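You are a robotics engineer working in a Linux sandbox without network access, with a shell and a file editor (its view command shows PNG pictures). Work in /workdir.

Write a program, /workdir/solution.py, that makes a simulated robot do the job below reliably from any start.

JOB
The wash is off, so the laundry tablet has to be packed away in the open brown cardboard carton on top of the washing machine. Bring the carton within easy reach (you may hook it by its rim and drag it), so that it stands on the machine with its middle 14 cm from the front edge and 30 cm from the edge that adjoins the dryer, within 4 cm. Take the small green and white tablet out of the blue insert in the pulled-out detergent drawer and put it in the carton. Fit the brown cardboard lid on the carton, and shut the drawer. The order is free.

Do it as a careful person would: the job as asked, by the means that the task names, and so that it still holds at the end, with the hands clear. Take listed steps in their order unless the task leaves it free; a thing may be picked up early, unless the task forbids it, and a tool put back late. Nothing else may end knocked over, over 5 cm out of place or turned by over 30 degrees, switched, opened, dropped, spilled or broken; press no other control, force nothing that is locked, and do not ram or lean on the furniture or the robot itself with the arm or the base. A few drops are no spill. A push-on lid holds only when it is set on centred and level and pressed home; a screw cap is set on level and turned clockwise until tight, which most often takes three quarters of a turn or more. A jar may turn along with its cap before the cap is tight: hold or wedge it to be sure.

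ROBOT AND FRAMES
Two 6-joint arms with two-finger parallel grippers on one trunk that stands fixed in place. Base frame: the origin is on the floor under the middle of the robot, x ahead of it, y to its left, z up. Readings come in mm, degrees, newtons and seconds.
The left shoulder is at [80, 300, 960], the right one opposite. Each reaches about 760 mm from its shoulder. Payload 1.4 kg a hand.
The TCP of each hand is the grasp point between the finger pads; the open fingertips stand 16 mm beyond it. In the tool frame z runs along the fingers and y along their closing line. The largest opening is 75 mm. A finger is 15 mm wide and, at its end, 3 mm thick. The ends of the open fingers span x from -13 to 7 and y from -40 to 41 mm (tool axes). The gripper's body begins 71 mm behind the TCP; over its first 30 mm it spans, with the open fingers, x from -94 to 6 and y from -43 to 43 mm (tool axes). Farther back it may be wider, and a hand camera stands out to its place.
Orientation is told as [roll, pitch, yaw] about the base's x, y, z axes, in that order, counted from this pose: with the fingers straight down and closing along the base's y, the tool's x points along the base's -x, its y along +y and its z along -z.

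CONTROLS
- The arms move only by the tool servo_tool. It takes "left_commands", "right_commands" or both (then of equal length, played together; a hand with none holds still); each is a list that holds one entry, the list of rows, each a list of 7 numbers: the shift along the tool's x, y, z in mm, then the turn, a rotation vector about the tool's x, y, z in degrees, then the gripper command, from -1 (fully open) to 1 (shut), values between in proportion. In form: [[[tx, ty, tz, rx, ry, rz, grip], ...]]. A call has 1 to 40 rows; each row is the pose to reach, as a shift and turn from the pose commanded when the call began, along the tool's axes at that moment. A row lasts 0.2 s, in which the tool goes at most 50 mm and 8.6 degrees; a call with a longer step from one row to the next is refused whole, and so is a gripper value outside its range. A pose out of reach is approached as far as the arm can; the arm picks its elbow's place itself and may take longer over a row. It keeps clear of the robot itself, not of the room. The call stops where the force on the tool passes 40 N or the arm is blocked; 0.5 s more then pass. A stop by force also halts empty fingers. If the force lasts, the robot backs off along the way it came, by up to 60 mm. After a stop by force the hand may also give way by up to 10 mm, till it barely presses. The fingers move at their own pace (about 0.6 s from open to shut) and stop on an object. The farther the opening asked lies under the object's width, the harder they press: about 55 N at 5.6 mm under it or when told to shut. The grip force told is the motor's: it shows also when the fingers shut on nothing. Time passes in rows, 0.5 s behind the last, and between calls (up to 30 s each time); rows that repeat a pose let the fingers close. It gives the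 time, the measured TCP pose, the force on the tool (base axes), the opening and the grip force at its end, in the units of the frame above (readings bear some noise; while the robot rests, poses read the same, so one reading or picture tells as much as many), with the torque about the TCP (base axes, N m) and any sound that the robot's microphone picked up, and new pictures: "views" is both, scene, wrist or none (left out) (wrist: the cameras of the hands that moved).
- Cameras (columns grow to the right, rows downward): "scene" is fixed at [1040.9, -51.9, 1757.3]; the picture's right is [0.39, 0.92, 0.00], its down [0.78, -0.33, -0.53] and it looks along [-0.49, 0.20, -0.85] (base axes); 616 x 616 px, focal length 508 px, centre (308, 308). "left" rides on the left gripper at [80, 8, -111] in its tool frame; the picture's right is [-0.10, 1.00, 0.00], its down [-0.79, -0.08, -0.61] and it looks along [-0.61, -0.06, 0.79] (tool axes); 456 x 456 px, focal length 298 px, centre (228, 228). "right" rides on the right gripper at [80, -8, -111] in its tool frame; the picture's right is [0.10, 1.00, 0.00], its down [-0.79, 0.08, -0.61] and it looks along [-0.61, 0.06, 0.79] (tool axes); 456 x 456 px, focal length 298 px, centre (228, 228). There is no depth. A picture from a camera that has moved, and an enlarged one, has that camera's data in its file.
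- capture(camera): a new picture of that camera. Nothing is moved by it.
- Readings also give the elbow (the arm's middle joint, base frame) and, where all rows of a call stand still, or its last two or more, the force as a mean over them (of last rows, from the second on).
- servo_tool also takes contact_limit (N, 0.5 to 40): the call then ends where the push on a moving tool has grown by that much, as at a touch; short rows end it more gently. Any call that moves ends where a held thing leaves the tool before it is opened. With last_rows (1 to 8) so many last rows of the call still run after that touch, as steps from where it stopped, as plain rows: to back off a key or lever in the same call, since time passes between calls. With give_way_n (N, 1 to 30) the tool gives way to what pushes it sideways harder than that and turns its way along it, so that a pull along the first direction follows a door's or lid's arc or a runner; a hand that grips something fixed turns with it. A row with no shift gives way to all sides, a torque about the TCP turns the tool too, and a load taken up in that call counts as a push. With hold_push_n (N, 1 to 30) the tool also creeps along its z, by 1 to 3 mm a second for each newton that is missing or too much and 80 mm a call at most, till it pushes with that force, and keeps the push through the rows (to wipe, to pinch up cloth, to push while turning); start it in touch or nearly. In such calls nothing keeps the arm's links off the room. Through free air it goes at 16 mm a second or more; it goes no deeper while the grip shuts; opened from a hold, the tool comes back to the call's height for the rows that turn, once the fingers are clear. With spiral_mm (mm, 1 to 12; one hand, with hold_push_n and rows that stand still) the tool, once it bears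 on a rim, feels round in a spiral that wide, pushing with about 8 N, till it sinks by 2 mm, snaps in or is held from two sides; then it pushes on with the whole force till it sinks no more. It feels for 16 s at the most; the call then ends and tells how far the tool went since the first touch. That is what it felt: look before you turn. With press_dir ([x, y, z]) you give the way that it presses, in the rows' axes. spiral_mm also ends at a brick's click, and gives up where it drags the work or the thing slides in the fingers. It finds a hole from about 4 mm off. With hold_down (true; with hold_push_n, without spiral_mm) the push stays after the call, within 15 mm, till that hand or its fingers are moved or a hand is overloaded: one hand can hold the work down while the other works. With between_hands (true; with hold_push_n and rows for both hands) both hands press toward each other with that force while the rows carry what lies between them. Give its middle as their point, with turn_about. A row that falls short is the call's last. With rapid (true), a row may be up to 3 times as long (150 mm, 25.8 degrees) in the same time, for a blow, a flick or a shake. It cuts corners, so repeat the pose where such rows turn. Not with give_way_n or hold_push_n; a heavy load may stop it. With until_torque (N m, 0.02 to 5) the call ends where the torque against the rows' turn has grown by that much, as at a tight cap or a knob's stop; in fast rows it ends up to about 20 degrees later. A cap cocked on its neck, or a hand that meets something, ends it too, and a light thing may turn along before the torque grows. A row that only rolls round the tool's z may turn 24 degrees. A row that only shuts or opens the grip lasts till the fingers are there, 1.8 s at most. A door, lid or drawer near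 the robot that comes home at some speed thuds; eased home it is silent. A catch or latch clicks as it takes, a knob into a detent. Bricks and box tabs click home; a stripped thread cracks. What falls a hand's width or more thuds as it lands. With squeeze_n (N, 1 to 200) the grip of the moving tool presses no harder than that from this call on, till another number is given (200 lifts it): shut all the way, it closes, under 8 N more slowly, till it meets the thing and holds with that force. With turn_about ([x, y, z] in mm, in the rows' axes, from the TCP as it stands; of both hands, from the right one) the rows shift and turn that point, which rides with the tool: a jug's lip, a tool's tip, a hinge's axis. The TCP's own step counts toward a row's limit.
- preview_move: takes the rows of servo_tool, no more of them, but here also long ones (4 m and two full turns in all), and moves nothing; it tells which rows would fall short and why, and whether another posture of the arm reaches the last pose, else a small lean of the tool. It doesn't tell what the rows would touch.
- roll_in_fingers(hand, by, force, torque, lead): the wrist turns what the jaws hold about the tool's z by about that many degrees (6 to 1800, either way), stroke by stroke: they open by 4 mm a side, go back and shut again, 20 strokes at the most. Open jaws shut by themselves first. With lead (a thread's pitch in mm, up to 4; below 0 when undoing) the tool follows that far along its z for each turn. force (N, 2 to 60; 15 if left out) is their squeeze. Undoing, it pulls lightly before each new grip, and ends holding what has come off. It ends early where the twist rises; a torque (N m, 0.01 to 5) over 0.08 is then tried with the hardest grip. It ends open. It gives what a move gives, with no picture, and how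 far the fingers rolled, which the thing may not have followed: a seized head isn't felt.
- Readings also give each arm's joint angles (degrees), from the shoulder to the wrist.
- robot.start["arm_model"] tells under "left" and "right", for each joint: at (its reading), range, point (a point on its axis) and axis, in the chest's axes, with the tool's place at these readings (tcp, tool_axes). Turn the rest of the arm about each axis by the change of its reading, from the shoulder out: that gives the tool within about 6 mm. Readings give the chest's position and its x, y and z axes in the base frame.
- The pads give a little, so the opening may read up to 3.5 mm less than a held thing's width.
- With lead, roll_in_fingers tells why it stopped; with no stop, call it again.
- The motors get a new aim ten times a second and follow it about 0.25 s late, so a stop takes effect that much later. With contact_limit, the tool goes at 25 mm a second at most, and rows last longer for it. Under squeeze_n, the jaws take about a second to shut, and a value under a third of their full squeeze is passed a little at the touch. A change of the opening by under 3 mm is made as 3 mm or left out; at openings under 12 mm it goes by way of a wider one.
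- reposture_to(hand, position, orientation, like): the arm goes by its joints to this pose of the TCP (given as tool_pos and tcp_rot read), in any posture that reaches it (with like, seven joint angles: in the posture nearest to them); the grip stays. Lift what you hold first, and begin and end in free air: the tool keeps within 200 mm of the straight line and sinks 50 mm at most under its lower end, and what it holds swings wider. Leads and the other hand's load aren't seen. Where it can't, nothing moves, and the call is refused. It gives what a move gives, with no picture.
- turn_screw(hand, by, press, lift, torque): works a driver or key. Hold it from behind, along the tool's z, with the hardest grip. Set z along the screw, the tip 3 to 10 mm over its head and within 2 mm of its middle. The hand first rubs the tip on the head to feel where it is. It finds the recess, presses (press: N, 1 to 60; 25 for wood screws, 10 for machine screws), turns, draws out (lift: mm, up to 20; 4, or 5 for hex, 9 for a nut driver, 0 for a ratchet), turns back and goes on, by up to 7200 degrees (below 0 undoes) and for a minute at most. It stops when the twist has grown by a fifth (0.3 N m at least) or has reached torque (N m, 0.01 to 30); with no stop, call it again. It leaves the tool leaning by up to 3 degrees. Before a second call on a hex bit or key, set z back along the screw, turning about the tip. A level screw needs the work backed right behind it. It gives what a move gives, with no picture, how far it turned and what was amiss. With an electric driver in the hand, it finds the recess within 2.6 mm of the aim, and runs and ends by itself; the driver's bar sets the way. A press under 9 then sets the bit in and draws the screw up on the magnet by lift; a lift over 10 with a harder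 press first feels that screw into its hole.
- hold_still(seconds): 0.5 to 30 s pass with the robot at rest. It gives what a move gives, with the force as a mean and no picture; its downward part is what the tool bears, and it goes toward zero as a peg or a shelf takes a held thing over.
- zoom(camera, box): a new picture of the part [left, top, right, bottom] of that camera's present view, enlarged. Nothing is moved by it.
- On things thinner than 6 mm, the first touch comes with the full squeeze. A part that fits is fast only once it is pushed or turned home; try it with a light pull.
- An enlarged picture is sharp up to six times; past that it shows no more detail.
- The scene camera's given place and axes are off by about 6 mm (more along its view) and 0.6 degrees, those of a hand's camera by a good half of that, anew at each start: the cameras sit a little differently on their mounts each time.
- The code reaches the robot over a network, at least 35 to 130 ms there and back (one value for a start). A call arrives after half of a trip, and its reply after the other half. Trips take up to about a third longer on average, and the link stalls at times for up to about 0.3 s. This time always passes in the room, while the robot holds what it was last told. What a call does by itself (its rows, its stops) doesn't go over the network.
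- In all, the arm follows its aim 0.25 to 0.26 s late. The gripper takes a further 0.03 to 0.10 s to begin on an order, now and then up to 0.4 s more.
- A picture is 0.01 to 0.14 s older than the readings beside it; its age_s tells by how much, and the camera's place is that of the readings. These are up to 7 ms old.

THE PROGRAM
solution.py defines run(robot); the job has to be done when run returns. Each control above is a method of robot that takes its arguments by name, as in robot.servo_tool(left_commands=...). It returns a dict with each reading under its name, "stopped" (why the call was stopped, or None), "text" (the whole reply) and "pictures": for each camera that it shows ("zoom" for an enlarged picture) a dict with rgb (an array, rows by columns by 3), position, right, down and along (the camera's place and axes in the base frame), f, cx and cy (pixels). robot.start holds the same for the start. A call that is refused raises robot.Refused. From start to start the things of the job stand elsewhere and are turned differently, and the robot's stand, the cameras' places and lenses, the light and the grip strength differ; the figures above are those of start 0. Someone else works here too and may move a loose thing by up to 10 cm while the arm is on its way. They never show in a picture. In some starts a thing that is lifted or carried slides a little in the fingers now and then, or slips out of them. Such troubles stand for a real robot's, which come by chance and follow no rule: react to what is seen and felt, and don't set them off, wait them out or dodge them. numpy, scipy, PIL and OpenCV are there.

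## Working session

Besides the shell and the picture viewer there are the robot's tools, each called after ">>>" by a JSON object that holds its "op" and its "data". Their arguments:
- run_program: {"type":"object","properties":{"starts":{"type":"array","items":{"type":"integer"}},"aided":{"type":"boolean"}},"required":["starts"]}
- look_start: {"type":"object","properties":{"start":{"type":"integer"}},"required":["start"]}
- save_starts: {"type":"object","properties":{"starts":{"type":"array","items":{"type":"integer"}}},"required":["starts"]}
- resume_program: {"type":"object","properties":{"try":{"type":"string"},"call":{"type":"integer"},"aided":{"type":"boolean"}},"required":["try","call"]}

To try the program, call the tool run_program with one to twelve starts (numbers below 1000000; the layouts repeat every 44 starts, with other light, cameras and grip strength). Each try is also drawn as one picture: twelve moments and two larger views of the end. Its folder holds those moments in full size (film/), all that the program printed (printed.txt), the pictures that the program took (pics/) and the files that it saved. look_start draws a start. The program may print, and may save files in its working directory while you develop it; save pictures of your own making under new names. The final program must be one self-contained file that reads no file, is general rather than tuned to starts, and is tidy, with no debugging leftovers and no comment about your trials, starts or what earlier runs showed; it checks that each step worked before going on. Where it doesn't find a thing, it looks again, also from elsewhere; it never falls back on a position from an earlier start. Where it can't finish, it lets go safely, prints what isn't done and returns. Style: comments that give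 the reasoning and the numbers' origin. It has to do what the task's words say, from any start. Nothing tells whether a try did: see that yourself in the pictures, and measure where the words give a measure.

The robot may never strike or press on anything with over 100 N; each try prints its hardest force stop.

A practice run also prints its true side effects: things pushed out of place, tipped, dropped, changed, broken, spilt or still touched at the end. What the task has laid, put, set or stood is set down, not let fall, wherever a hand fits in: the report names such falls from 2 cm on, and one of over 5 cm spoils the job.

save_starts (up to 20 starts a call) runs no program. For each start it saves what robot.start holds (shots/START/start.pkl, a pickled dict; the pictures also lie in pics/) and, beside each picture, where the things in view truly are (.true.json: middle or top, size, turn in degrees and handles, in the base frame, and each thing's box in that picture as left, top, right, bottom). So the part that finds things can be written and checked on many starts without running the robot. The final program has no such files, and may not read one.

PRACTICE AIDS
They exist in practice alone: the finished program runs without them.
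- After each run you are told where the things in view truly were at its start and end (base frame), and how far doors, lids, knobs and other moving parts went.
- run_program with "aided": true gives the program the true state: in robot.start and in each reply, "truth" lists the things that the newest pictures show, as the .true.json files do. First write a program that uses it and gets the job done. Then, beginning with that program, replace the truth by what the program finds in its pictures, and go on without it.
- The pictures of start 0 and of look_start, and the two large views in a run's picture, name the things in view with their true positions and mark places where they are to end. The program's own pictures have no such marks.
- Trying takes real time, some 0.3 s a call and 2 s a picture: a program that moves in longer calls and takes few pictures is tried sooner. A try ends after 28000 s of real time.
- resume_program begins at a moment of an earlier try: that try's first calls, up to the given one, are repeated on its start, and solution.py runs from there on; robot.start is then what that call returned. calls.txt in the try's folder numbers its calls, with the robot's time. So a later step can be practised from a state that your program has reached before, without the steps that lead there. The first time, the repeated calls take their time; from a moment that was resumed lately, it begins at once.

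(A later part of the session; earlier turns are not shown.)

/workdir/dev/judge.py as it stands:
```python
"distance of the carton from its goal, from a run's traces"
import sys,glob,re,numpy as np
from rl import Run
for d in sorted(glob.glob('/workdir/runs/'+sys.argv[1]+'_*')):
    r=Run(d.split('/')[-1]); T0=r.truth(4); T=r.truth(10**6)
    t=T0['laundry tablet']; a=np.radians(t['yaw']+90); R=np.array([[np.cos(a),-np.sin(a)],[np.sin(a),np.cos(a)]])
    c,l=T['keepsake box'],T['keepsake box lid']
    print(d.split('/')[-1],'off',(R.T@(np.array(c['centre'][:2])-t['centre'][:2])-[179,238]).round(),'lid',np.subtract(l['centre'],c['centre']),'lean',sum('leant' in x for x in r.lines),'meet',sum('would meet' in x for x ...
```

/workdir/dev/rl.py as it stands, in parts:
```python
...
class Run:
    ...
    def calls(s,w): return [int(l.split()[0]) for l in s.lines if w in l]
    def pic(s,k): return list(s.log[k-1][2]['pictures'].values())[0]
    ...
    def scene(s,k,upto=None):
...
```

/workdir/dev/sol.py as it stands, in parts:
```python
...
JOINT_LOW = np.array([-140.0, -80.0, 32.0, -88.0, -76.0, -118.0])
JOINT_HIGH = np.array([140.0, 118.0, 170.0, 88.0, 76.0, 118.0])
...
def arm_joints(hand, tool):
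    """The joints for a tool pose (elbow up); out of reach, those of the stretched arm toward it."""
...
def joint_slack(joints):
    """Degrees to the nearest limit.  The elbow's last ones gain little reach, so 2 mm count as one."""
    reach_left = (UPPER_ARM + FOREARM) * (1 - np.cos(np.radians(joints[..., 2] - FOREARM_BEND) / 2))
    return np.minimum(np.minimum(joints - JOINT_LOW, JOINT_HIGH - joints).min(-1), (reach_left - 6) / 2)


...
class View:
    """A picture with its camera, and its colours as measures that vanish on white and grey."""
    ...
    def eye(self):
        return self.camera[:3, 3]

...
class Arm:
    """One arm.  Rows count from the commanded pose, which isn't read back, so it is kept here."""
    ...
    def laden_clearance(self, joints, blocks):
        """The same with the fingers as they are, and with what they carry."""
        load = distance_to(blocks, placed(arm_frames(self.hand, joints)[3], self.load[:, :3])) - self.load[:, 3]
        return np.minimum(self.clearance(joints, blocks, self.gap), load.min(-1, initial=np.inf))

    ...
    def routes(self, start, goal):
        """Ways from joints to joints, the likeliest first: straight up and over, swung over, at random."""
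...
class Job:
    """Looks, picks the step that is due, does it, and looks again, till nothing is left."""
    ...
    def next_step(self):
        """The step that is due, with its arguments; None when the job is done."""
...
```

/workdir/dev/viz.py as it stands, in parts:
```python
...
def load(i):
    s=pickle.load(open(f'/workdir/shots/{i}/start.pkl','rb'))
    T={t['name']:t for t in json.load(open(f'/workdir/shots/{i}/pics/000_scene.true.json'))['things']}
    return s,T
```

```bash
cd /workdir/dev; OMP_NUM_THREADS=1 python3 judge.py 027; cut -c1-230 ../runs/027_start53/notes.txt
```

```text
027_start46 off [-3. -1.] lid [ 1.  1. 38.] lean 0 meet 0 thud 1
027_start53 off [19. -5.] lid [-238.   61.  -36.] lean 0 meet 0 thud 0
027_start59 off [-1. -3.] lid [-2.  0. 38.] lean 0 meet 0 thud 0
027_start60 off [ 3. 10.] lid [ 0.  1. 38.] lean 0 meet 0 thud 1
027_start62 off [ 6. -1.] lid [ 0.  1. 38.] lean 0 meet 0 thud 1
027_start68 off [7. 5.] lid [ 1.  2. 38.] lean 0 meet 0 thud 0
027_start71 off [ 12. 166.] lid [-103. -197.  -36.] lean 0 meet 0 thud 0
027_start73 off [ 2. 12.] lid [ 2.  0. 38.] lean 0 meet 0 thud 1
027_start77 off [16. -3.] lid [-1. -1. 38.] lean 0 meet 9 thud 0
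027_start85 off [11. -8.] lid [ 1. -1. 38.] lean 0 meet 0 thud 0
[10] C(265,336,-8) L(-30,313,-5) carton[-0.0, 3.5, 0.0, -0.1] lid[-2.1, 4.0, 0.5, 0.3] tablet[1.1, -0.6, 0.0, 0.2] -> drag_carton left c13 dip27 to (133,174,52) 0s
fix carton 0.87 [-4.  1. 17.]
Setback: something holds the hand back
[25] C(265,336,-8) L(-30,312,-5) carton[-0.2, 3.5, 0.0, 0.0] lid[-1.9, 3.7, 0.5, 0.3] tablet[1.1, -0.5, 0.0, -0.2] -> drag_carton left c13 dip27 to (133,174,52) 0s
fix carton 0.98 [ 1. -2. 14.]
Setback: something holds the hand back
[41] C(261,337,-8) L(-28,308,-5) carton[-0.5, 3.8, 0.0, 0.2] lid[-0.2, -0.3, 0.5, -0.3] tablet[1.1, -0.7, 0.0, -0.1] -> drag_carton left c6 dip27 to (69,462,-8) 0s
fix carton 1.0 [-1. -4. 11.]
[65] C(73,454,-9) L(-30,311,-6) carton[-1.3, 3.8, 0.0, -0.4] lid[-2.1, 2.0, 0.5, -0.4] tablet[1.1, -0.5, 0.0, -0.3] -> pack_tablet left c11 dip70 0s
fix insert 0.83 [ -1. -10.   8.]
tablet off [-2.5  0.5  0. ] True
fix carton 0.89 [ 6. -2. 15.]
[91] C(73,454,-9) L(-30,310,-6) carton[-1.3, 3.7, 0.0, -0.4] lid[-2.0, 1.9, 0.5, -0.4] -> shut_drawer right c3 dip10 0s
fix drawer 0.88 [ 2. -2. -0.]
drawer -10.8 [-10.7 -30.9  10.5]
[121] C(73,454,-8) L(-31,313,-5) carton[-1.2, 3.7, 0.0, -0.4] lid[-2.5, 4.5, 0.5, 0.3] -> drag_carton left c4 dip33 to (175,238,-8) 1s
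fix carton 0.85 [-7.  2. 12.]
[141] C(176,240,-9) L(-27,307,-5) carton[-1.1, 4.0, 0.0, -0.3] lid[0.8, -1.4, 0.5, -0.1] -> put_lid_on right c16 dip12 1s
fix lid 1.0 [-7. 22.  5.]
held change [  1.9 -11.9   1.9   0.5   1.3  -1.4]
Setback: the carton has been moved too far to put the lid on
[169] C(200,233,-13) L(-36,306,-4) carton[-1.0, 3.6, 0.0, 0.4] lid[-2.6, 4.4, 0.5, 0.4] -> drag_carton left c2 dip39 to (175,238,-13) 1s
fix carton 0.97 [-5. -5. 13.]
[188] C(175,239,-14) L(-33,301,-4) carton[-0.8, 3.6, 0.0, 0.0] lid[0.2, -0.6, 0.5, 0.1] -> put_lid_on right c12 dip12 1s
fix lid 1.0 [-10.  21.   5.]
Setback: the right arm has no clear way
[213] C(175,239,-14) L(-36,294,-4) carton[-0.9, 4.2, 0.0, -0.0] lid[0.9, -1.5, 0.5, -0.3] -> put_lid_on right c10 dip12 1s
fix lid 1.0 [-10.  21.   4.]
Setback: the right arm has no clear way
[237] C(175,239,-14) L(-38,289,-3) carton[-0.8, 3.8, 0.0, -0.0] lid[0.8, -0.7, 0.5, -0.2] -> put_lid_on right c10 dip12 1s
fix lid 1.0 [-10.  22.   5.]
held change [ -6.8  14.6 -22.5   2.5   8.6   8.1]
Setback: the carton has been moved too far to put the lid on
Setback: the hand fell short
Not done: the lid isn't home
```

```bash
cd /workdir/runs; sed -n '/^11 /,/^36 /p' 027_start53/trace.txt | grep -v survey | cut -c1-250; echo ...; sed -n '/^152 /,/^163 /p' 027_start53/trace.txt | cut -c1-250
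```

```text
11 drag_carton.visit.approach.grip.play l x1 t10.1 [270.0, 301.0, 1085.6] [0.2, -34.6, -0.3] F[0.4, 1.0, -1.7] gap 50.0 0.0  
12 drag_carton.visit.approach.travel.play l x16 t13.8 [712.0, 453.5, 974.4] [-0.1, -63.1, -7.9] F[5.2, 1.1, 1.4] gap 50.0 0.1   soap ([910.0, 206.0, 864.0], -90.0, 0)
13 drag_carton.visit.approach.stands_still.measure.close_view 
14 drag_carton.visit.approach.settle.glide.play l x1 t14.7 [711.9, 453.8, 969.6] [-0.2, -62.9, -7.8] F[2.8, 0.1, 1.2] gap 50.0 0.0  
15 drag_carton.visit.approach.hand_view 
# fix carton 0.87 [-4.  1. 17.]
16 drag_carton.reach.glide.play l x11 t17.8 [745.4, 446.4, 951.9] [1.1, -63.7, -9.4] F[-2.3, -0.2, 0.4] gap 50.0 0.1  
17 drag_carton.reach.settle.glide.play l x1 t18.6 [744.6, 445.4, 943.0] [0.0, -62.6, -8.1] F[1.1, 0.6, -0.9] gap 50.0 0.0  
18 drag_carton.reach.settle.glide.play l x2 t19.7 [745.4, 445.4, 941.0] [-0.4, -62.9, -7.6] F[8.6, 3.2, -0.5] gap 50.0 0.0  
19 drag_carton.reach.settle.glide.play l x2 t20.6 [744.4, 444.6, 941.4] [-0.7, -62.6, -7.3] F[2.0, 0.3, -0.9] gap 50.0 0.1  
20 drag_carton.visit.glide.play l x5 t22.2 [696.6, 446.2, 975.2] [-2.0, -61.5, -5.9] F[10.2, 2.6, 1.5] gap 50.0 0.1  
# Setback: something holds the hand back
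21 stand_back.travel.play l x15 t25.8 [273.8, 300.6, 1090.3] [-0.3, -35.6, -0.2] F[1.1, 1.6, 2.8] gap 50.0 0.0  
25 find_tablet.close_view 
# [25] C(265,336,-8) L(-30,312,-5) carton[-0.2, 3.5, 0.0, 0.0] lid[-1.9, 3.7, 0.5, 0.3] tablet[1.1, -0.5, 0.0, -0.2] -> drag_carton left c13 dip27 to (133,174,52) 0s
26 drag_carton.visit.approach.grip.play l x1 t27.5 [273.8, 300.6, 1090.3] [-0.3, -35.6, -0.2] F[1.6, 1.5, 3.0] gap 50.0 0.0  
27 drag_carton.visit.approach.travel.play l x16 t31.2 [710.5, 452.6, 975.8] [-0.3, -63.0, -7.6] F[3.1, 1.0, 2.0] gap 50.0 0.0  
28 drag_carton.visit.approach.stands_still.measure.close_view 
29 drag_carton.visit.approach.settle.glide.play l x1 t32.1 [712.4, 453.4, 974.6] [0.1, -63.3, -7.9] F[-1.6, 0.1, 1.0] gap 50.0 0.1  
30 drag_carton.visit.approach.settle.glide.play l x1 t32.9 [711.9, 453.6, 970.5] [0.4, -63.1, -8.5] F[6.1, 1.2, 2.1] gap 50.0 0.1  
31 drag_carton.visit.approach.hand_view 
# fix carton 0.98 [ 1. -2. 14.]
32 drag_carton.reach.glide.play l x10 t35.7 [746.2, 443.2, 940.0] [0.6, -63.0, -8.9] F[-9.1, -2.4, 0.7] gap 50.0 0.1  
33 drag_carton.reach.settle.glide.play l x2 t36.7 [746.5, 442.2, 937.6] [-0.3, -62.7, -7.7] F[-7.5, -2.4, -0.8] gap 50.0 0.0  
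34 drag_carton.reach.settle.glide.play l x2 t37.7 [748.0, 440.4, 941.6] [0.2, -63.3, -8.3] F[6.5, 1.6, -1.6] gap 50.0 0.0  
35 drag_carton.reach.settle.glide.play l x2 t38.7 [746.8, 440.4, 937.8] [-0.1, -62.8, -8.0] F[5.7, 1.8, 0.8] gap 50.0 0.2  
36 drag_carton.visit.glide.play l x5 t40.2 [697.7, 444.6, 969.6] [-2.1, -61.2, -5.6] F[10.8, 2.6, 2.2] gap 50.0 0.1   carton ([766.0, 377.0, 898.0], -8.0, 0)
...
152 put_lid_on.take.grip.play r x1 t200.9 [380.4, 318.8, 887.9] [-81.6, 0.8, 159.9] F[1.8, 2.4, -1.3] gap 25.9 17.4   lid ([476.0, 354.0, 870.0], 174.0, 6)
153 put_lid_on.take.glide.play r x5 t202.5 [379.3, 315.8, 910.8] [-78.6, 0.5, 160.0] F[2.2, 4.0, -5.0] gap 24.5 16.8   lid ([473.0, 349.0, 882.0], 174.0, 12)
154 put_lid_on.measure_held.close_view  lid ([473.0, 349.0, 883.0], 174.0, 12)
155 put_lid_on.hold_lid_over_carton.travel.play r x22 t208.1 [593.7, 211.9, 1043.0] [-92.9, -7.0, 154.3] F[3.9, 3.1, 0.6] gap 23.9 17.0   carton ([705.0, 273.0, 898.0], -13.0, 0) lid ([690.0, 241.0, 1020.0], 170.0, 11)
156 put_lid_on.hold_lid_over_carton.reach.glide.play r x3 t209.4 [594.0, 213.4, 1027.2] [-93.2, -6.9, 154.4] F[0.3, -0.7, -0.6] gap 23.9 17.6   lid ([691.0, 242.0, 1004.0], 170.0, 11)
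157 put_lid_on.hold_lid_over_carton.measure_held.close_view 
# held change [  1.9 -11.9   1.9   0.5   1.3  -1.4]
158 put_lid_on.hold_lid_over_carton.measure.close_view 
159 put_lid_on.hold_lid_over_carton.find_carton.wide_view 
160 put_lid_on.hold_lid_over_carton.find_carton.measure.close_view 
# Setback: the carton has been moved too far to put the lid on
161 stand_back.end_errand.glide.play r x5 t212.0 [594.9, 212.8, 1017.4] [-90.9, -8.0, 154.0] F[-2.7, -2.2, -4.1] gap 23.9 17.3   lid ([690.0, 242.0, 988.0], 169.0, 12)
162 stand_back.end_errand.travel.play r x22 t217.4 [379.7, 314.6, 919.5] [-77.9, 0.0, 160.3] F[0.6, 1.4, 2.1] gap 23.9 17.3   lid ([473.0, 348.0, 888.0], 174.0, 14)
163 stand_back.end_errand.glide.play r x5 t218.9 [382.1, 319.0, 900.0] [-82.6, 1.3, 159.9] F[-2.5, -8.2, 4.6] gap 24.1 17.4   lid ([477.0, 354.0, 877.0], 174.0, 8)
```

```bash
cd /workdir/dev; cat > t18.py <<'EOF'
from rl import *
def state(name,k):
    "job as it was at the last planning before call k"
    r=Run(name); S=list(pickle.load(open(r.d+'/states.pkl','rb')).items())
    t=[x['time_s'] for n,_,x in r.log[:k] if n=='servo_tool'][-1]
    key,v=[s for s in S if s[0][0]<=t+0.05][-1]
    rd=next(x for n,_,x in r.log if n=='servo_tool' and abs(x['time_s']-key[0])<0.06)
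    class R:
        class Refused(Exception): pass
        start=rd
    j=Job(R()); a,b,c=pickle.loads(v); j.scene.__dict__.update(a); j.__dict__.update(b)
    for h in c: j.arms[h].aim,j.arms[h].gap=c[h]
    j.scene.overview=View(r.pic(r.calls('locate.wide')[-1]),j.scene.camera_error)
    return r,j
def aims(r,hand,start,k0,k1):
    for k in range(k0,k1+1):
        n,a,x=r.log[k-1]
        if hand+'_commands' in a:
            row=a[hand+'_commands'][0][-1]; st=np.eye(4); st[:3,3]=row[:3]; st[:3,:3]=Rotation.from_rotvec(row[3:6],degrees=True).as_matrix(); start=start@st
            print(k,'aim',start[:3,3].round(),arm_joints(hand,start).round(),'read',x[hand+'_tool_pos'],x[hand+'_joint angles'])
    return start
if __name__=='__main__':
    r,j=state('027_start53',11); st=j.next_step(); p=st[1]
    print(p.poses[:2,:3,3].round(), arm_joints('left',p.poses[:2]).round(), joint_slack(arm_joints('left',p.poses[:2])))
    aims(r,'left',j.arms['left'].aim,11,20)
EOF
OMP_NUM_THREADS=1 python3 t18.py; sed -n '/^197 /,/^208 /p' ../runs/027_start53/trace.txt | cut -c1-250;  sed -n '/^248 /,$p' ../runs/027_start53/trace.txt | cut -c1-330
```

```text
[[712. 454. 970.]
 [760. 447. 933.]] [[ 18.  55.  47.  18. -23.  13.]
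 [ 16.  72.  22.  25. -21.  11.]] [  7.49 -10.09]
11 aim [ 270.  300. 1088.] [  0. -30. 105.  70.   0.   0.] read [270.0, 301.0, 1085.6] [-0.3, -30.0, 0.0, 105.4, 70.0, 89.9, -0.5]
12 aim [712. 454. 970.] [ 18.  55.  47.  18. -23.  13.] read [712.0, 453.5, 974.4] [-18.1, 54.8, 0.0, 46.0, 18.7, 67.0, -12.4]
14 aim [711. 454. 966.] [ 18.  55.  47.  17. -23.  13.] read [711.9, 453.8, 969.6] [-18.1, 54.9, 0.0, 46.8, 17.9, 67.0, -12.5]
16 aim [745. 445. 943.] [ 16.  71.  22.  26. -22.  12.] read [745.4, 446.4, 951.9] [-16.4, 70.5, 0.0, 21.2, 26.8, 68.1, -12.0]
17 aim [744. 443. 939.] [ 16.  71.  22.  27. -21.  11.] read [744.6, 445.4, 943.0] [-16.3, 71.8, 0.0, 20.0, 27.9, 68.5, -11.8]
18 aim [745. 443. 942.] [ 16.  71.  22.  27. -21.  11.] read [745.4, 445.4, 941.0] [-16.3, 71.1, 0.0, 21.9, 26.3, 68.4, -11.5]
19 aim [744. 442. 947.] [ 16.  70.  22.  27. -21.  11.] read [744.4, 444.6, 941.4] [-16.3, 71.2, 0.0, 21.5, 27.0, 68.5, -11.4]
20 aim [696. 449. 986.] [ 18.  49.  53.  17. -23.  12.] read [696.6, 446.2, 975.2] [-17.8, 50.3, 0.0, 52.7, 18.1, 67.3, -12.0]
197 put_lid_on.take.reach.glide.play r x7 t267.1 [368.8, 259.2, 875.6] [-77.0, -0.6, 176.0] F[-1.2, -3.3, 2.1] gap 62.1 0.0  
198 put_lid_on.take.reach.settle.glide.play r x1 t267.9 [368.9, 260.5, 879.5] [-77.7, -0.2, 176.4] F[-1.6, -1.4, 1.3] gap 62.1 0.0  
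199 put_lid_on.take.reach.glide.play r x6 t269.6 [371.6, 303.0, 875.5] [-79.0, 0.7, 176.2] F[-2.9, -6.0, 2.8] gap 62.1 0.0  
200 put_lid_on.take.reach.settle.glide.play r x1 t270.4 [372.1, 304.0, 869.8] [-78.1, 0.0, 176.2] F[-2.0, -5.6, 3.2] gap 62.1 0.0  
201 put_lid_on.take.grip.play r x1 t274.0 [373.6, 309.4, 887.9] [-81.4, 1.9, 176.1] F[-0.4, -0.5, 1.2] gap 25.2 17.2   lid ([471.0, 348.0, 870.0], 176.0, 7)
202 put_lid_on.take.glide.play r x5 t275.6 [370.5, 305.9, 905.9] [-77.9, 0.2, 176.5] F[1.3, 3.3, -3.4] gap 24.5 15.4   lid ([468.0, 341.0, 880.0], 175.0, 13)
203 put_lid_on.take.settle.glide.play r x1 t276.4 [369.9, 304.3, 910.3] [-77.5, -0.4, 176.3] F[4.6, 9.0, -4.6] gap 24.3 17.4   lid ([467.0, 338.0, 882.0], 175.0, 14)
204 put_lid_on.measure_held.close_view 
# Setback: the right arm has no clear way
205 stand_back.end_errand.glide.play r x2 t278.4 [369.5, 304.5, 910.0] [-77.5, -0.4, 176.3] F[1.2, 0.7, -1.4] gap 24.3 18.0  
206 stand_back.end_errand.travel.play r x1 t279.2 [370.4, 304.0, 910.3] [-77.5, -0.4, 176.2] F[2.8, 5.2, -3.5] gap 24.3 17.5  
207 stand_back.end_errand.glide.play r x6 t281.1 [372.2, 310.8, 892.9] [-81.2, 2.0, 176.3] F[-1.3, -2.8, 2.6] gap 24.1 17.5   lid ([472.0, 346.0, 874.0], 175.0, 9)
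208 stand_back.end_errand.grip.play r x1 t282.0 [371.3, 308.8, 877.6] [-78.8, 0.3, 176.1] F[-1.2, -2.7, 2.1] gap 62.3 0.0   lid ([471.0, 342.0, 862.0], 175.0, 0)
248 put_lid_on.reach.settle.glide.play r x1 t339.3 [363.3, 244.4, 928.8] [-77.6, -0.4, 176.5] F[-1.2, -1.7, 0.9] gap 62.5 0.1  
249 put_lid_on.take.reach.glide.play r x7 t341.3 [366.0, 250.7, 881.9] [-77.9, -0.1, 176.7] F[-3.2, -7.2, 5.0] gap 62.5 0.0  
250 put_lid_on.take.reach.settle.glide.play r x1 t342.1 [365.9, 251.6, 885.2] [-78.9, 0.6, 176.9] F[0.5, -0.5, 1.7] gap 62.5 0.1  
251 put_lid_on.take.reach.settle.glide.play r x1 t342.9 [362.9, 248.8, 879.0] [-78.3, 0.3, 176.8] F[0.5, -0.4, 1.8] gap 62.5 0.1  
252 put_lid_on.take.reach.glide.play r x6 t344.6 [365.4, 290.3, 873.8] [-78.3, 0.2, 177.0] F[-3.3, -5.7, 3.0] gap 62.5 0.0  
253 put_lid_on.take.reach.settle.glide.play r x1 t345.4 [366.3, 292.3, 870.8] [-78.3, 0.2, 177.0] F[-3.7, -5.6, 2.1] gap 62.5 0.0  
254 put_lid_on.take.grip.play r x1 t349.2 [367.8, 298.0, 887.6] [-81.1, 2.3, 177.0] F[-1.5, -2.3, 2.4] gap 25.2 17.2   lid ([466.0, 336.0, 870.0], 177.0, 7)
255 put_lid_on.take.glide.play r x5 t351.0 [363.3, 290.0, 906.9] [-77.9, 0.6, 177.1] F[2.6, 4.1, -1.5] gap 24.3 17.2   lid ([461.0, 327.0, 881.0], 177.0, 12)
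256 put_lid_on.take.settle.glide.play r x1 t351.8 [363.4, 289.9, 909.3] [-77.7, -0.1, 177.0] F[-1.5, -3.1, -1.1] gap 24.3 17.5   lid ([461.0, 326.0, 882.0], 177.0, 13)
257 put_lid_on.measure_held.close_view 
258 put_lid_on.hold_lid_over_carton.travel.play r x40 t360.6 [578.7, 203.0, 1044.3] [-99.0, -4.4, 166.3] F[-6.8, -5.7, 0.0] gap 24.1 17.6   carton ([702.0, 275.0, 898.0], -10.0, 0) lid ([677.0, 241.0, 1004.0], 176.0, 21)
259 put_lid_on.hold_lid_over_carton.reach.glide.play r x3 t362.3 [590.7, 214.4, 1040.1] [-96.7, -3.9, 165.6] F[-2.3, -2.8, 1.1] gap 23.9 17.1   lid ([689.0, 251.0, 997.0], 176.0, 22)
260 put_lid_on.hold_lid_over_carton.reach.settle.glide.play r x2 t363.3 [590.5, 214.9, 1039.3] [-96.8, -3.9, 165.6] F[-4.3, -4.4, 1.3] gap 23.9 17.5   lid ([689.0, 252.0, 996.0], 176.0, 21)
261 put_lid_on.hold_lid_over_carton.reach.settle.glide.play r x2 t364.2 [590.5, 214.9, 1038.8] [-96.8, -4.0, 165.6] F[-1.3, -1.8, 1.8] gap 23.9 17.1  
262 put_lid_on.hold_lid_over_carton.reach.settle.glide.play r x1 t365.2 [589.2, 214.7, 1029.3] [-96.0, -4.7, 165.7] F[1.9, 0.6, -1.2] gap 23.9 17.2   lid ([689.0, 253.0, 992.0], 176.0, 18)
263 put_lid_on.hold_lid_over_carton.measure_held.close_view 
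# held change [ -6.8  14.6 -22.5   2.5   8.6   8.1]
264 put_lid_on.hold_lid_over_carton.measure.close_view 
265 put_lid_on.hold_lid_over_carton.find_carton.wide_view 
266 put_lid_on.hold_lid_over_carton.find_carton.measure.close_view 
# Setback: the carton has been moved too far to put the lid on
267 stand_back.end_errand.glide.play r x10 t368.6 [582.4, 207.5, 1030.3] [-97.8, -4.5, 166.0] F[10.9, 9.2, -2.7] gap 23.9 17.3   lid ([681.0, 249.0, 993.0], 177.0, 19)
268 stand_back.end_errand.travel.play r x29 t375.0 [370.5, 291.4, 936.8] [-80.1, 1.0, 176.4] F[1.1, 0.5, 1.1] gap 23.9 17.8   lid ([466.0, 337.0, 896.0], -177.0, 17)
269 stand_back.end_errand.glide.play r x6 t376.8 [368.5, 296.6, 896.3] [-81.2, 2.8, 176.9] F[-2.8, -6.3, 3.3] gap 24.1 19.0   lid ([469.0, 344.0, 876.0], -177.0, 9)
270 stand_back.end_errand.grip.play r x1 t378.3 [369.0, 296.4, 897.8] [-81.3, 3.0, 176.8] F[0.2, -0.1, 0.2] gap 62.3 0.1  ["right hand out of reach, approached as far as the arm can: row 1 (row 1: the arm can't take that pose from this posture; short by 0.0 mm and 5.0 degrees)"] lid ([468.0, 341.0, 866.0], -176.0, 3)
271 stand_back.end_errand.glide.play r x5 t379.9 [360.3, 249.2, 859.7] [-80.6, 2.5, 177.0] F[3.1, 4.6, -3.7] gap 62.3 0.2   lid ([464.0, 336.0, 862.0], -174.0, 0)
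272 stand_back.travel.play r x33 t385.3 [207.1, -322.3, 1068.4] [7.8, -66.5, -0.3] F[0.8, 0.1, -1.3] gap 62.3 0.1  ['right hand out of reach, approached as far as the arm can: row 24 (row 24: joint 4 at its end (1 is at the shoulder); short by 7.0 mm and 1.0 degrees)']
# Setback: the hand fell short
273 travel.play r x12 t388.3 [301.9, -303.6, 1018.8] [0.5, -15.3, -0.1] F[-2.7, -0.9, -2.5] gap 62.3 0.1  
# Not done: the lid isn't home
```

```bash
cd /workdir/dev; cat > replay.py <<'EOF'
"replays a logged step with the present code, as long as it makes the same calls"
from t18 import *
import sol
class Ended(Exception): pass
def replay(name,k):
    r,j=state(name,k)
    class R:
        class Refused(Exception): pass
        n=k-1
        def __getattr__(s,f):
            def call(**a):
                if s.n>=len(r.log) or r.log[s.n][0]!=f: raise Ended(s.n+1)
                s.n+=1; return r.log[s.n-1][2]
            return call
    j.link.robot=R(); return r,j
EOF
cat > t19.py <<'EOF'
from replay import *
r,j=replay('027_start53',189); act,*a=j.next_step()
orig=Arm.travel
def travel(self,goal,blocks,pace=36.):
    if len(self.load):
        ends=arm_joints(self.hand,np.array([self.aim,goal])); print('ends',ends.round(),self.aim[:3,3].round(),goal[:3,3].round())
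        print('spare',[(i,self.laden_clearance(ends,[b]).round().tolist()) for i,b in enumerate(blocks) if self.laden_clearance(ends,[b]).min()<40])
        for n,route in zip(range(16),self.routes(*ends)):
            route=np.clip(route,np.minimum(JOINT_LOW,ends.min(0)),np.maximum(JOINT_HIGH,ends.max(0)))
            joints=np.concatenate([np.linspace(a,b,int(np.abs(b-a).max()/1.5)+2) for a,b in zip(route,route[1:])])
            c=np.array([self.laden_clearance(joints,[b]) for b in blocks])
            if n>9: print(n,route[1:3].round().tolist(),c.min(0)[::3].round().astype(int),c.argmin(0)[::3])
    return orig(self,goal,blocks,pace)
Arm.travel=travel
try: act(*a)
except Exception as e: print(repr(e))
EOF
OMP_NUM_THREADS=1 python3 t19.py
```

```text
fix lid 1.0 [-10.  21.   5.]
ends [[ 60.  54.  84. -35.  25. -95.]
 [ 40.  67.  48. -32.  37. -79.]] [371. 305. 921.] [ 584.  230. 1039.]
spare [(0, [7.0, 123.0]), (12, [193.0, 29.0]), (13, [4.0, 55.0]), (14, [18.0, 49.0]), (15, [11.0, 29.0]), (16, [27.0, 121.0])]
10 [[60.0, 49.0, 83.0, -29.0, 25.0, -95.0], [40.0, 65.0, 32.0, -5.0, 37.0, -79.0]] [  4   4   4 -15 -28 -25 -17  -8   1  10  21  32  41  45  47  46  43  40  36  33  29] [13 13 13 13 13 14 14 14 14 14 14 14 12 12 12 12 12 12 12 12 12]
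11 [[60.0, 45.0, 80.0, -22.0, 25.0, -95.0], [40.0, 65.0, 33.0, -15.0, 37.0, -79.0]] [  4   4  -4 -16 -17 -10  11  30  46  51  50  50  51  51  51  51  51  51  35] [13 13  8  8  8  8  8  8 14  6  6  6  6  6  6  6  6  6 12]
12 [[60.0, 42.0, 75.0, -13.0, 25.0, -95.0], [40.0, 65.0, 43.0, -25.0, 37.0, -79.0]] [  4   3  -2 -20 -23 -27 -23   4  32  51  50  50  51  51  45] [13 13  8  8  8  8  8  8  8  6  6  6  6  6 12]
13 [[60.0, 45.0, 80.0, -22.0, 25.0, -95.0], [40.0, 65.0, 32.0, -5.0, 37.0, -79.0]] [  4   4  -4 -16 -17 -11   5  10  15  21  27  33  41  46  47  47  46  43  40  36  33  29] [13 13  8  8  8  8 14 14 14 14 14 14 14 12 12 12 12 12 12 12 12 12]
14 [[60.0, 42.0, 75.0, -13.0, 25.0, -95.0], [40.0, 65.0, 33.0, -15.0, 37.0, -79.0]] [  4   3  -2 -20 -23 -27 -26  -6  17  39  51  50  50  51  51  51  51  51  48  29] [13 13  8  8  8  8  8  8  8  8  6  6  6  6  6  6  6  6 12 12]
15 [[60.0, 42.0, 75.0, -13.0, 25.0, -95.0], [40.0, 65.0, 32.0, -5.0, 37.0, -79.0]] [  4   3  -2 -20 -23 -27 -27  -7  14  35  47  48  50  51  51  48  47  45  42  38  35  31] [13 13  8  8  8  8  8  8  8  8 14 14 14  6  6 12 12 12 12 12 12 12]
Setback('the right arm has no clear way')
```

```bash
cd /workdir/dev; cat > t20.py <<'EOF'
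from replay import *
r,j=state('027_start53',240)
st,_=viz.load(9); print([ (x['range']) for x in st['arm_model']['right']['joints']] if 'joints' in st['arm_model']['right'] else st['arm_model']['right'].keys())
a=aims(r,'right',j.arms['right'].aim,238,237)
import io,contextlib
with contextlib.redirect_stdout(io.StringIO()): a=aims(r,'right',j.arms['right'].aim,238,271)
for row in r.log[271][1]['right_commands'][0][::2]:
    s=np.eye(4); s[:3,3]=row[:3]; s[:3,:3]=Rotation.from_rotvec(row[3:6],degrees=True).as_matrix(); print((a@s)[:3,3].round(),arm_joints('right',a@s).round())
print(r.log[271][2]['right_joint angles'])
EOF
OMP_NUM_THREADS=1 python3 t20.py;  cut -c1-230 ../runs/027_start77/notes.txt | grep -v "^fix\|^tablet"; grep "would meet" ../runs/027_start77/trace.txt | cut -c1-330 | head -5
```

```text
dict_keys(['at', 'range', 'point', 'axis', 'slides', 'tcp', 'tool_axes'])
[386. 233. 898.] [ 55.  46. 101. -38.  28. -92.]
[427. 195. 942.] [ 51.  37. 101. -29.  25. -85.]
[458. 147. 984.] [ 46.  29. 102. -20.  23. -77.]
[ 477.   93. 1023.] [ 41.  20. 102. -11.  21. -69.]
[ 484.   36. 1060.] [ 37.  12. 102.  -2.  18. -61.]
[ 479.  -23. 1092.] [ 32.   4. 103.   7.  16. -54.]
[ 462.  -80. 1119.] [ 28.  -5. 103.  16.  14. -46.]
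[ 435. -134. 1142.] [ 23. -13. 103.  25.  12. -38.]
[ 398. -183. 1158.] [ 18. -21. 104.  34.   9. -31.]
[ 354. -225. 1167.] [ 14. -30. 104.  43.   7. -23.]
[ 305. -259. 1170.] [  9. -38. 104.  52.   5. -15.]
[ 252. -284. 1167.] [  5. -47. 105.  61.   2.  -8.]
[ 198. -300. 1156.] [ -0. -55. 105.  70.   0.  -0.]
[ 223. -300. 1139.] [ -0. -48. 105.  70.   0.  -0.]
[ 264. -300. 1096.] [ -0. -33. 105.  70.   0.  -0.]
[ 293. -300. 1044.] [ -0. -18. 105.  70.   0.  -0.]
[ 302. -300. 1015.] [ -0. -10. 105.  70.   0.  -0.]
[-73.1, -54.4, 0.0, 127.0, 87.8, 24.8, -65.3]
[10] C(272,338,-79) L(74,458,79) carton[0.3, 4.1, 0.0, -0.5] lid[-0.6, 2.4, 0.5, -0.3] tablet[1.4, -0.3, 0.0, -0.3] -> drag_carton left c2 dip33 to (165,241,41) 0s
[30] C(175,238,41) L(75,457,79) carton[-0.5, 4.5, 0.0, 0.7] lid[0.4, 0.9, 0.5, -0.0] tablet[1.4, -0.1, 0.0, -0.3] -> pack_tablet left c10 dip76 0s
[57] C(175,238,41) L(75,457,79) carton[-0.4, 4.4, 0.0, 0.7] lid[0.3, 1.2, 0.5, -0.0] -> shut_drawer right c6 dip30 0s
drawer -14.3 [ -6.1 -30.6  17.9]
[91] C(175,238,41) L(75,457,79) carton[-0.5, 4.5, 0.0, 0.7] lid[0.2, 1.3, 0.5, -0.0] -> slide_lid left c0 dip78 to (-57,400,79) 1s
Setback: the lid has been moved
[98] C(175,238,41) L(6,435,80) carton[-0.5, 4.5, 0.0, 0.7] lid[-1.4, 5.7, 0.5, 0.0] -> slide_lid left c0 dip78 to (-57,400,80) 1s
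[116] C(175,238,41) L(-56,400,80) carton[-0.5, 4.6, 0.0, 0.7] lid[-1.8, 5.1, 0.5, -0.0] -> put_lid_on right c17 dip12 1s
Setback: the fingers missed
[133] C(175,238,41) L(-53,402,82) carton[-0.5, 4.7, 0.0, 0.7] lid[-1.5, 5.2, 0.5, -0.4] -> slide_lid left c1 dip78 to (-67,370,82) 1s
[150] C(175,239,41) L(-65,371,82) carton[-0.5, 4.7, 0.0, 0.7] lid[-1.9, 5.6, 0.5, 0.0] -> slide_lid left c1 dip78 to (-67,340,82) 1s
[167] C(175,238,41) L(-65,340,82) carton[-0.5, 4.6, 0.0, 0.7] lid[-2.4, 5.0, 0.5, -0.2] -> put_lid_on right c15 dip12 1s
Setback: the hand fell short
[184] C(175,238,41) L(-65,340,82) carton[-0.5, 4.6, 0.0, 0.7] lid[-2.1, 4.8, 0.5, -0.1] -> slide_lid left c2 dip78 to (-77,250,82) 1s
[201] C(175,239,41) L(-77,250,81) carton[-0.5, 4.8, 0.0, 0.7] lid[-2.0, 5.0, 0.5, 0.3] -> put_lid_on right c16 dip12 1s
Setback: the hand fell short
[219] C(175,239,41) L(-77,250,81) carton[-0.5, 4.8, 0.0, 0.7] lid[-2.3, 5.4, 0.5, 0.3] -> put_lid_on right c56 dip12 1s
Setback: the hand fell short
[237] C(175,239,41) L(-77,250,81) carton[-0.5, 4.7, 0.0, 0.7] lid[-2.4, 5.4, 0.5, 0.3] -> drag_carton left c2 dip51 to (165,241,86) 1s
[254] C(171,242,83) L(-77,250,81) carton[-0.9, 4.7, 0.0, 0.4] lid[-2.4, 5.5, 0.5, 0.4] -> slide_lid left c3 dip65 to (-10,154,81) 1s
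[273] C(171,242,83) L(-7,151,82) carton[-0.9, 4.6, 0.0, 0.4] lid[-0.9, 4.0, 0.5, -0.2] -> put_lid_on right c5 dip12 1s
held change [ 0.1 -5.5 -9.6 -5.7  2.3  1.2]
held change [ 2.3 -6.3 -1.1 -0.4 -0.1 -0.1]
[303] C(199,235,84) L(181,163,84) carton[0.5, 3.2, 0.0, 0.0] lid[-1.3, 5.6, -5.5, -0.8] -> nudge_lid right c0 dip4 0s
stroke 81 [-12.  19.  56.] 12.8
[320] C(203,254,84) L(183,249,-90) carton[0.4, 3.4, 0.0, 0.4] lid[-0.2, 3.6, -3.3, 0.1] -> nudge_lid left c1 dip12 0s
stroke 27 [-10.  10.  55.] 12.6
stroke 18 [-14.   0.  46.] 7.8
[336] C(206,254,83) L(204,239,82) carton[0.3, 2.8, 0.0, 0.3] lid[0.2, 2.7, -3.3, 0.1] -> nudge_lid right c0 dip4 0s
stroke 22 [-16.  -1.  48.] 7.7
[353] C(207,261,84) L(207,262,83) carton[0.2, 3.1, 0.0, -0.1] lid[0.3, 2.6, -2.2, -0.6] -> press_lid left c5 dip52 0s
[365] C(207,261,84) L(206,263,83) carton[0.2, 3.2, 0.0, -0.2] lid[0.1, 2.7, -2.3, -0.6] -> slide_lid left c18 dip40 to (179,238,84) 0s
Setback: the finger has slipped on the lid
[384] C(196,235,-89) L(194,234,-89) carton[1.2, 2.5, 0.0, 0.0] lid[0.4, 1.9, -1.9, -0.3] -> None  0s
Done.
177 put_lid_on.take.reach.glide.play r x6 t226.1 [250.7, 187.8, 870.4] [-78.8, 0.4, -173.3] F[0.4, -2.4, 2.4] gap 62.4 0.0  ["right hand out of reach, approached as far as the arm can: row 4 (row 4: the arm would meet the robot's body; short by 5.0 mm and 0.0 degrees)"]
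178 put_lid_on.take.reach.settle.glide.play r x2 t226.9 [250.7, 187.7, 870.4] [-78.8, 0.4, -173.3] F[-0.8, -2.8, 2.0] gap 62.4 0.1  ["right hand out of reach, approached as far as the arm can: row 1 (row 1: the arm would meet the robot's body; short by 10.0 mm and 0.0 degrees)"]
210 put_lid_on.take.reach.glide.play r x6 t267.6 [251.4, 106.1, 867.1] [-78.6, 0.5, -173.8] F[-0.1, -2.2, 3.3] gap 62.4 0.0  ["right hand out of reach, approached as far as the arm can: row 6 (row 6: the arm would meet the robot's body; short by 10.0 mm and 0.0 degrees)"]
211 put_lid_on.take.reach.settle.glide.play r x1 t268.5 [251.4, 106.1, 867.1] [-78.6, 0.5, -173.8] F[0.4, -1.7, 2.6] gap 62.4 0.1  ["right hand out of reach, approached as far as the arm can: row 1 (row 1: the arm would meet the robot's body; short by 10.0 mm and 1.0 degrees)"]
212 put_lid_on.take.reach.settle.glide.play r x1 t269.3 [251.4, 106.1, 867.1] [-78.6, 0.5, -173.8] F[0.2, -2.5, 2.1] gap 62.4 0.0  ["right hand out of reach, approached as far as the arm can: row 1 (row 1: the arm would meet the robot's body; short by 10.0 mm and 1.0 degrees)"]
```

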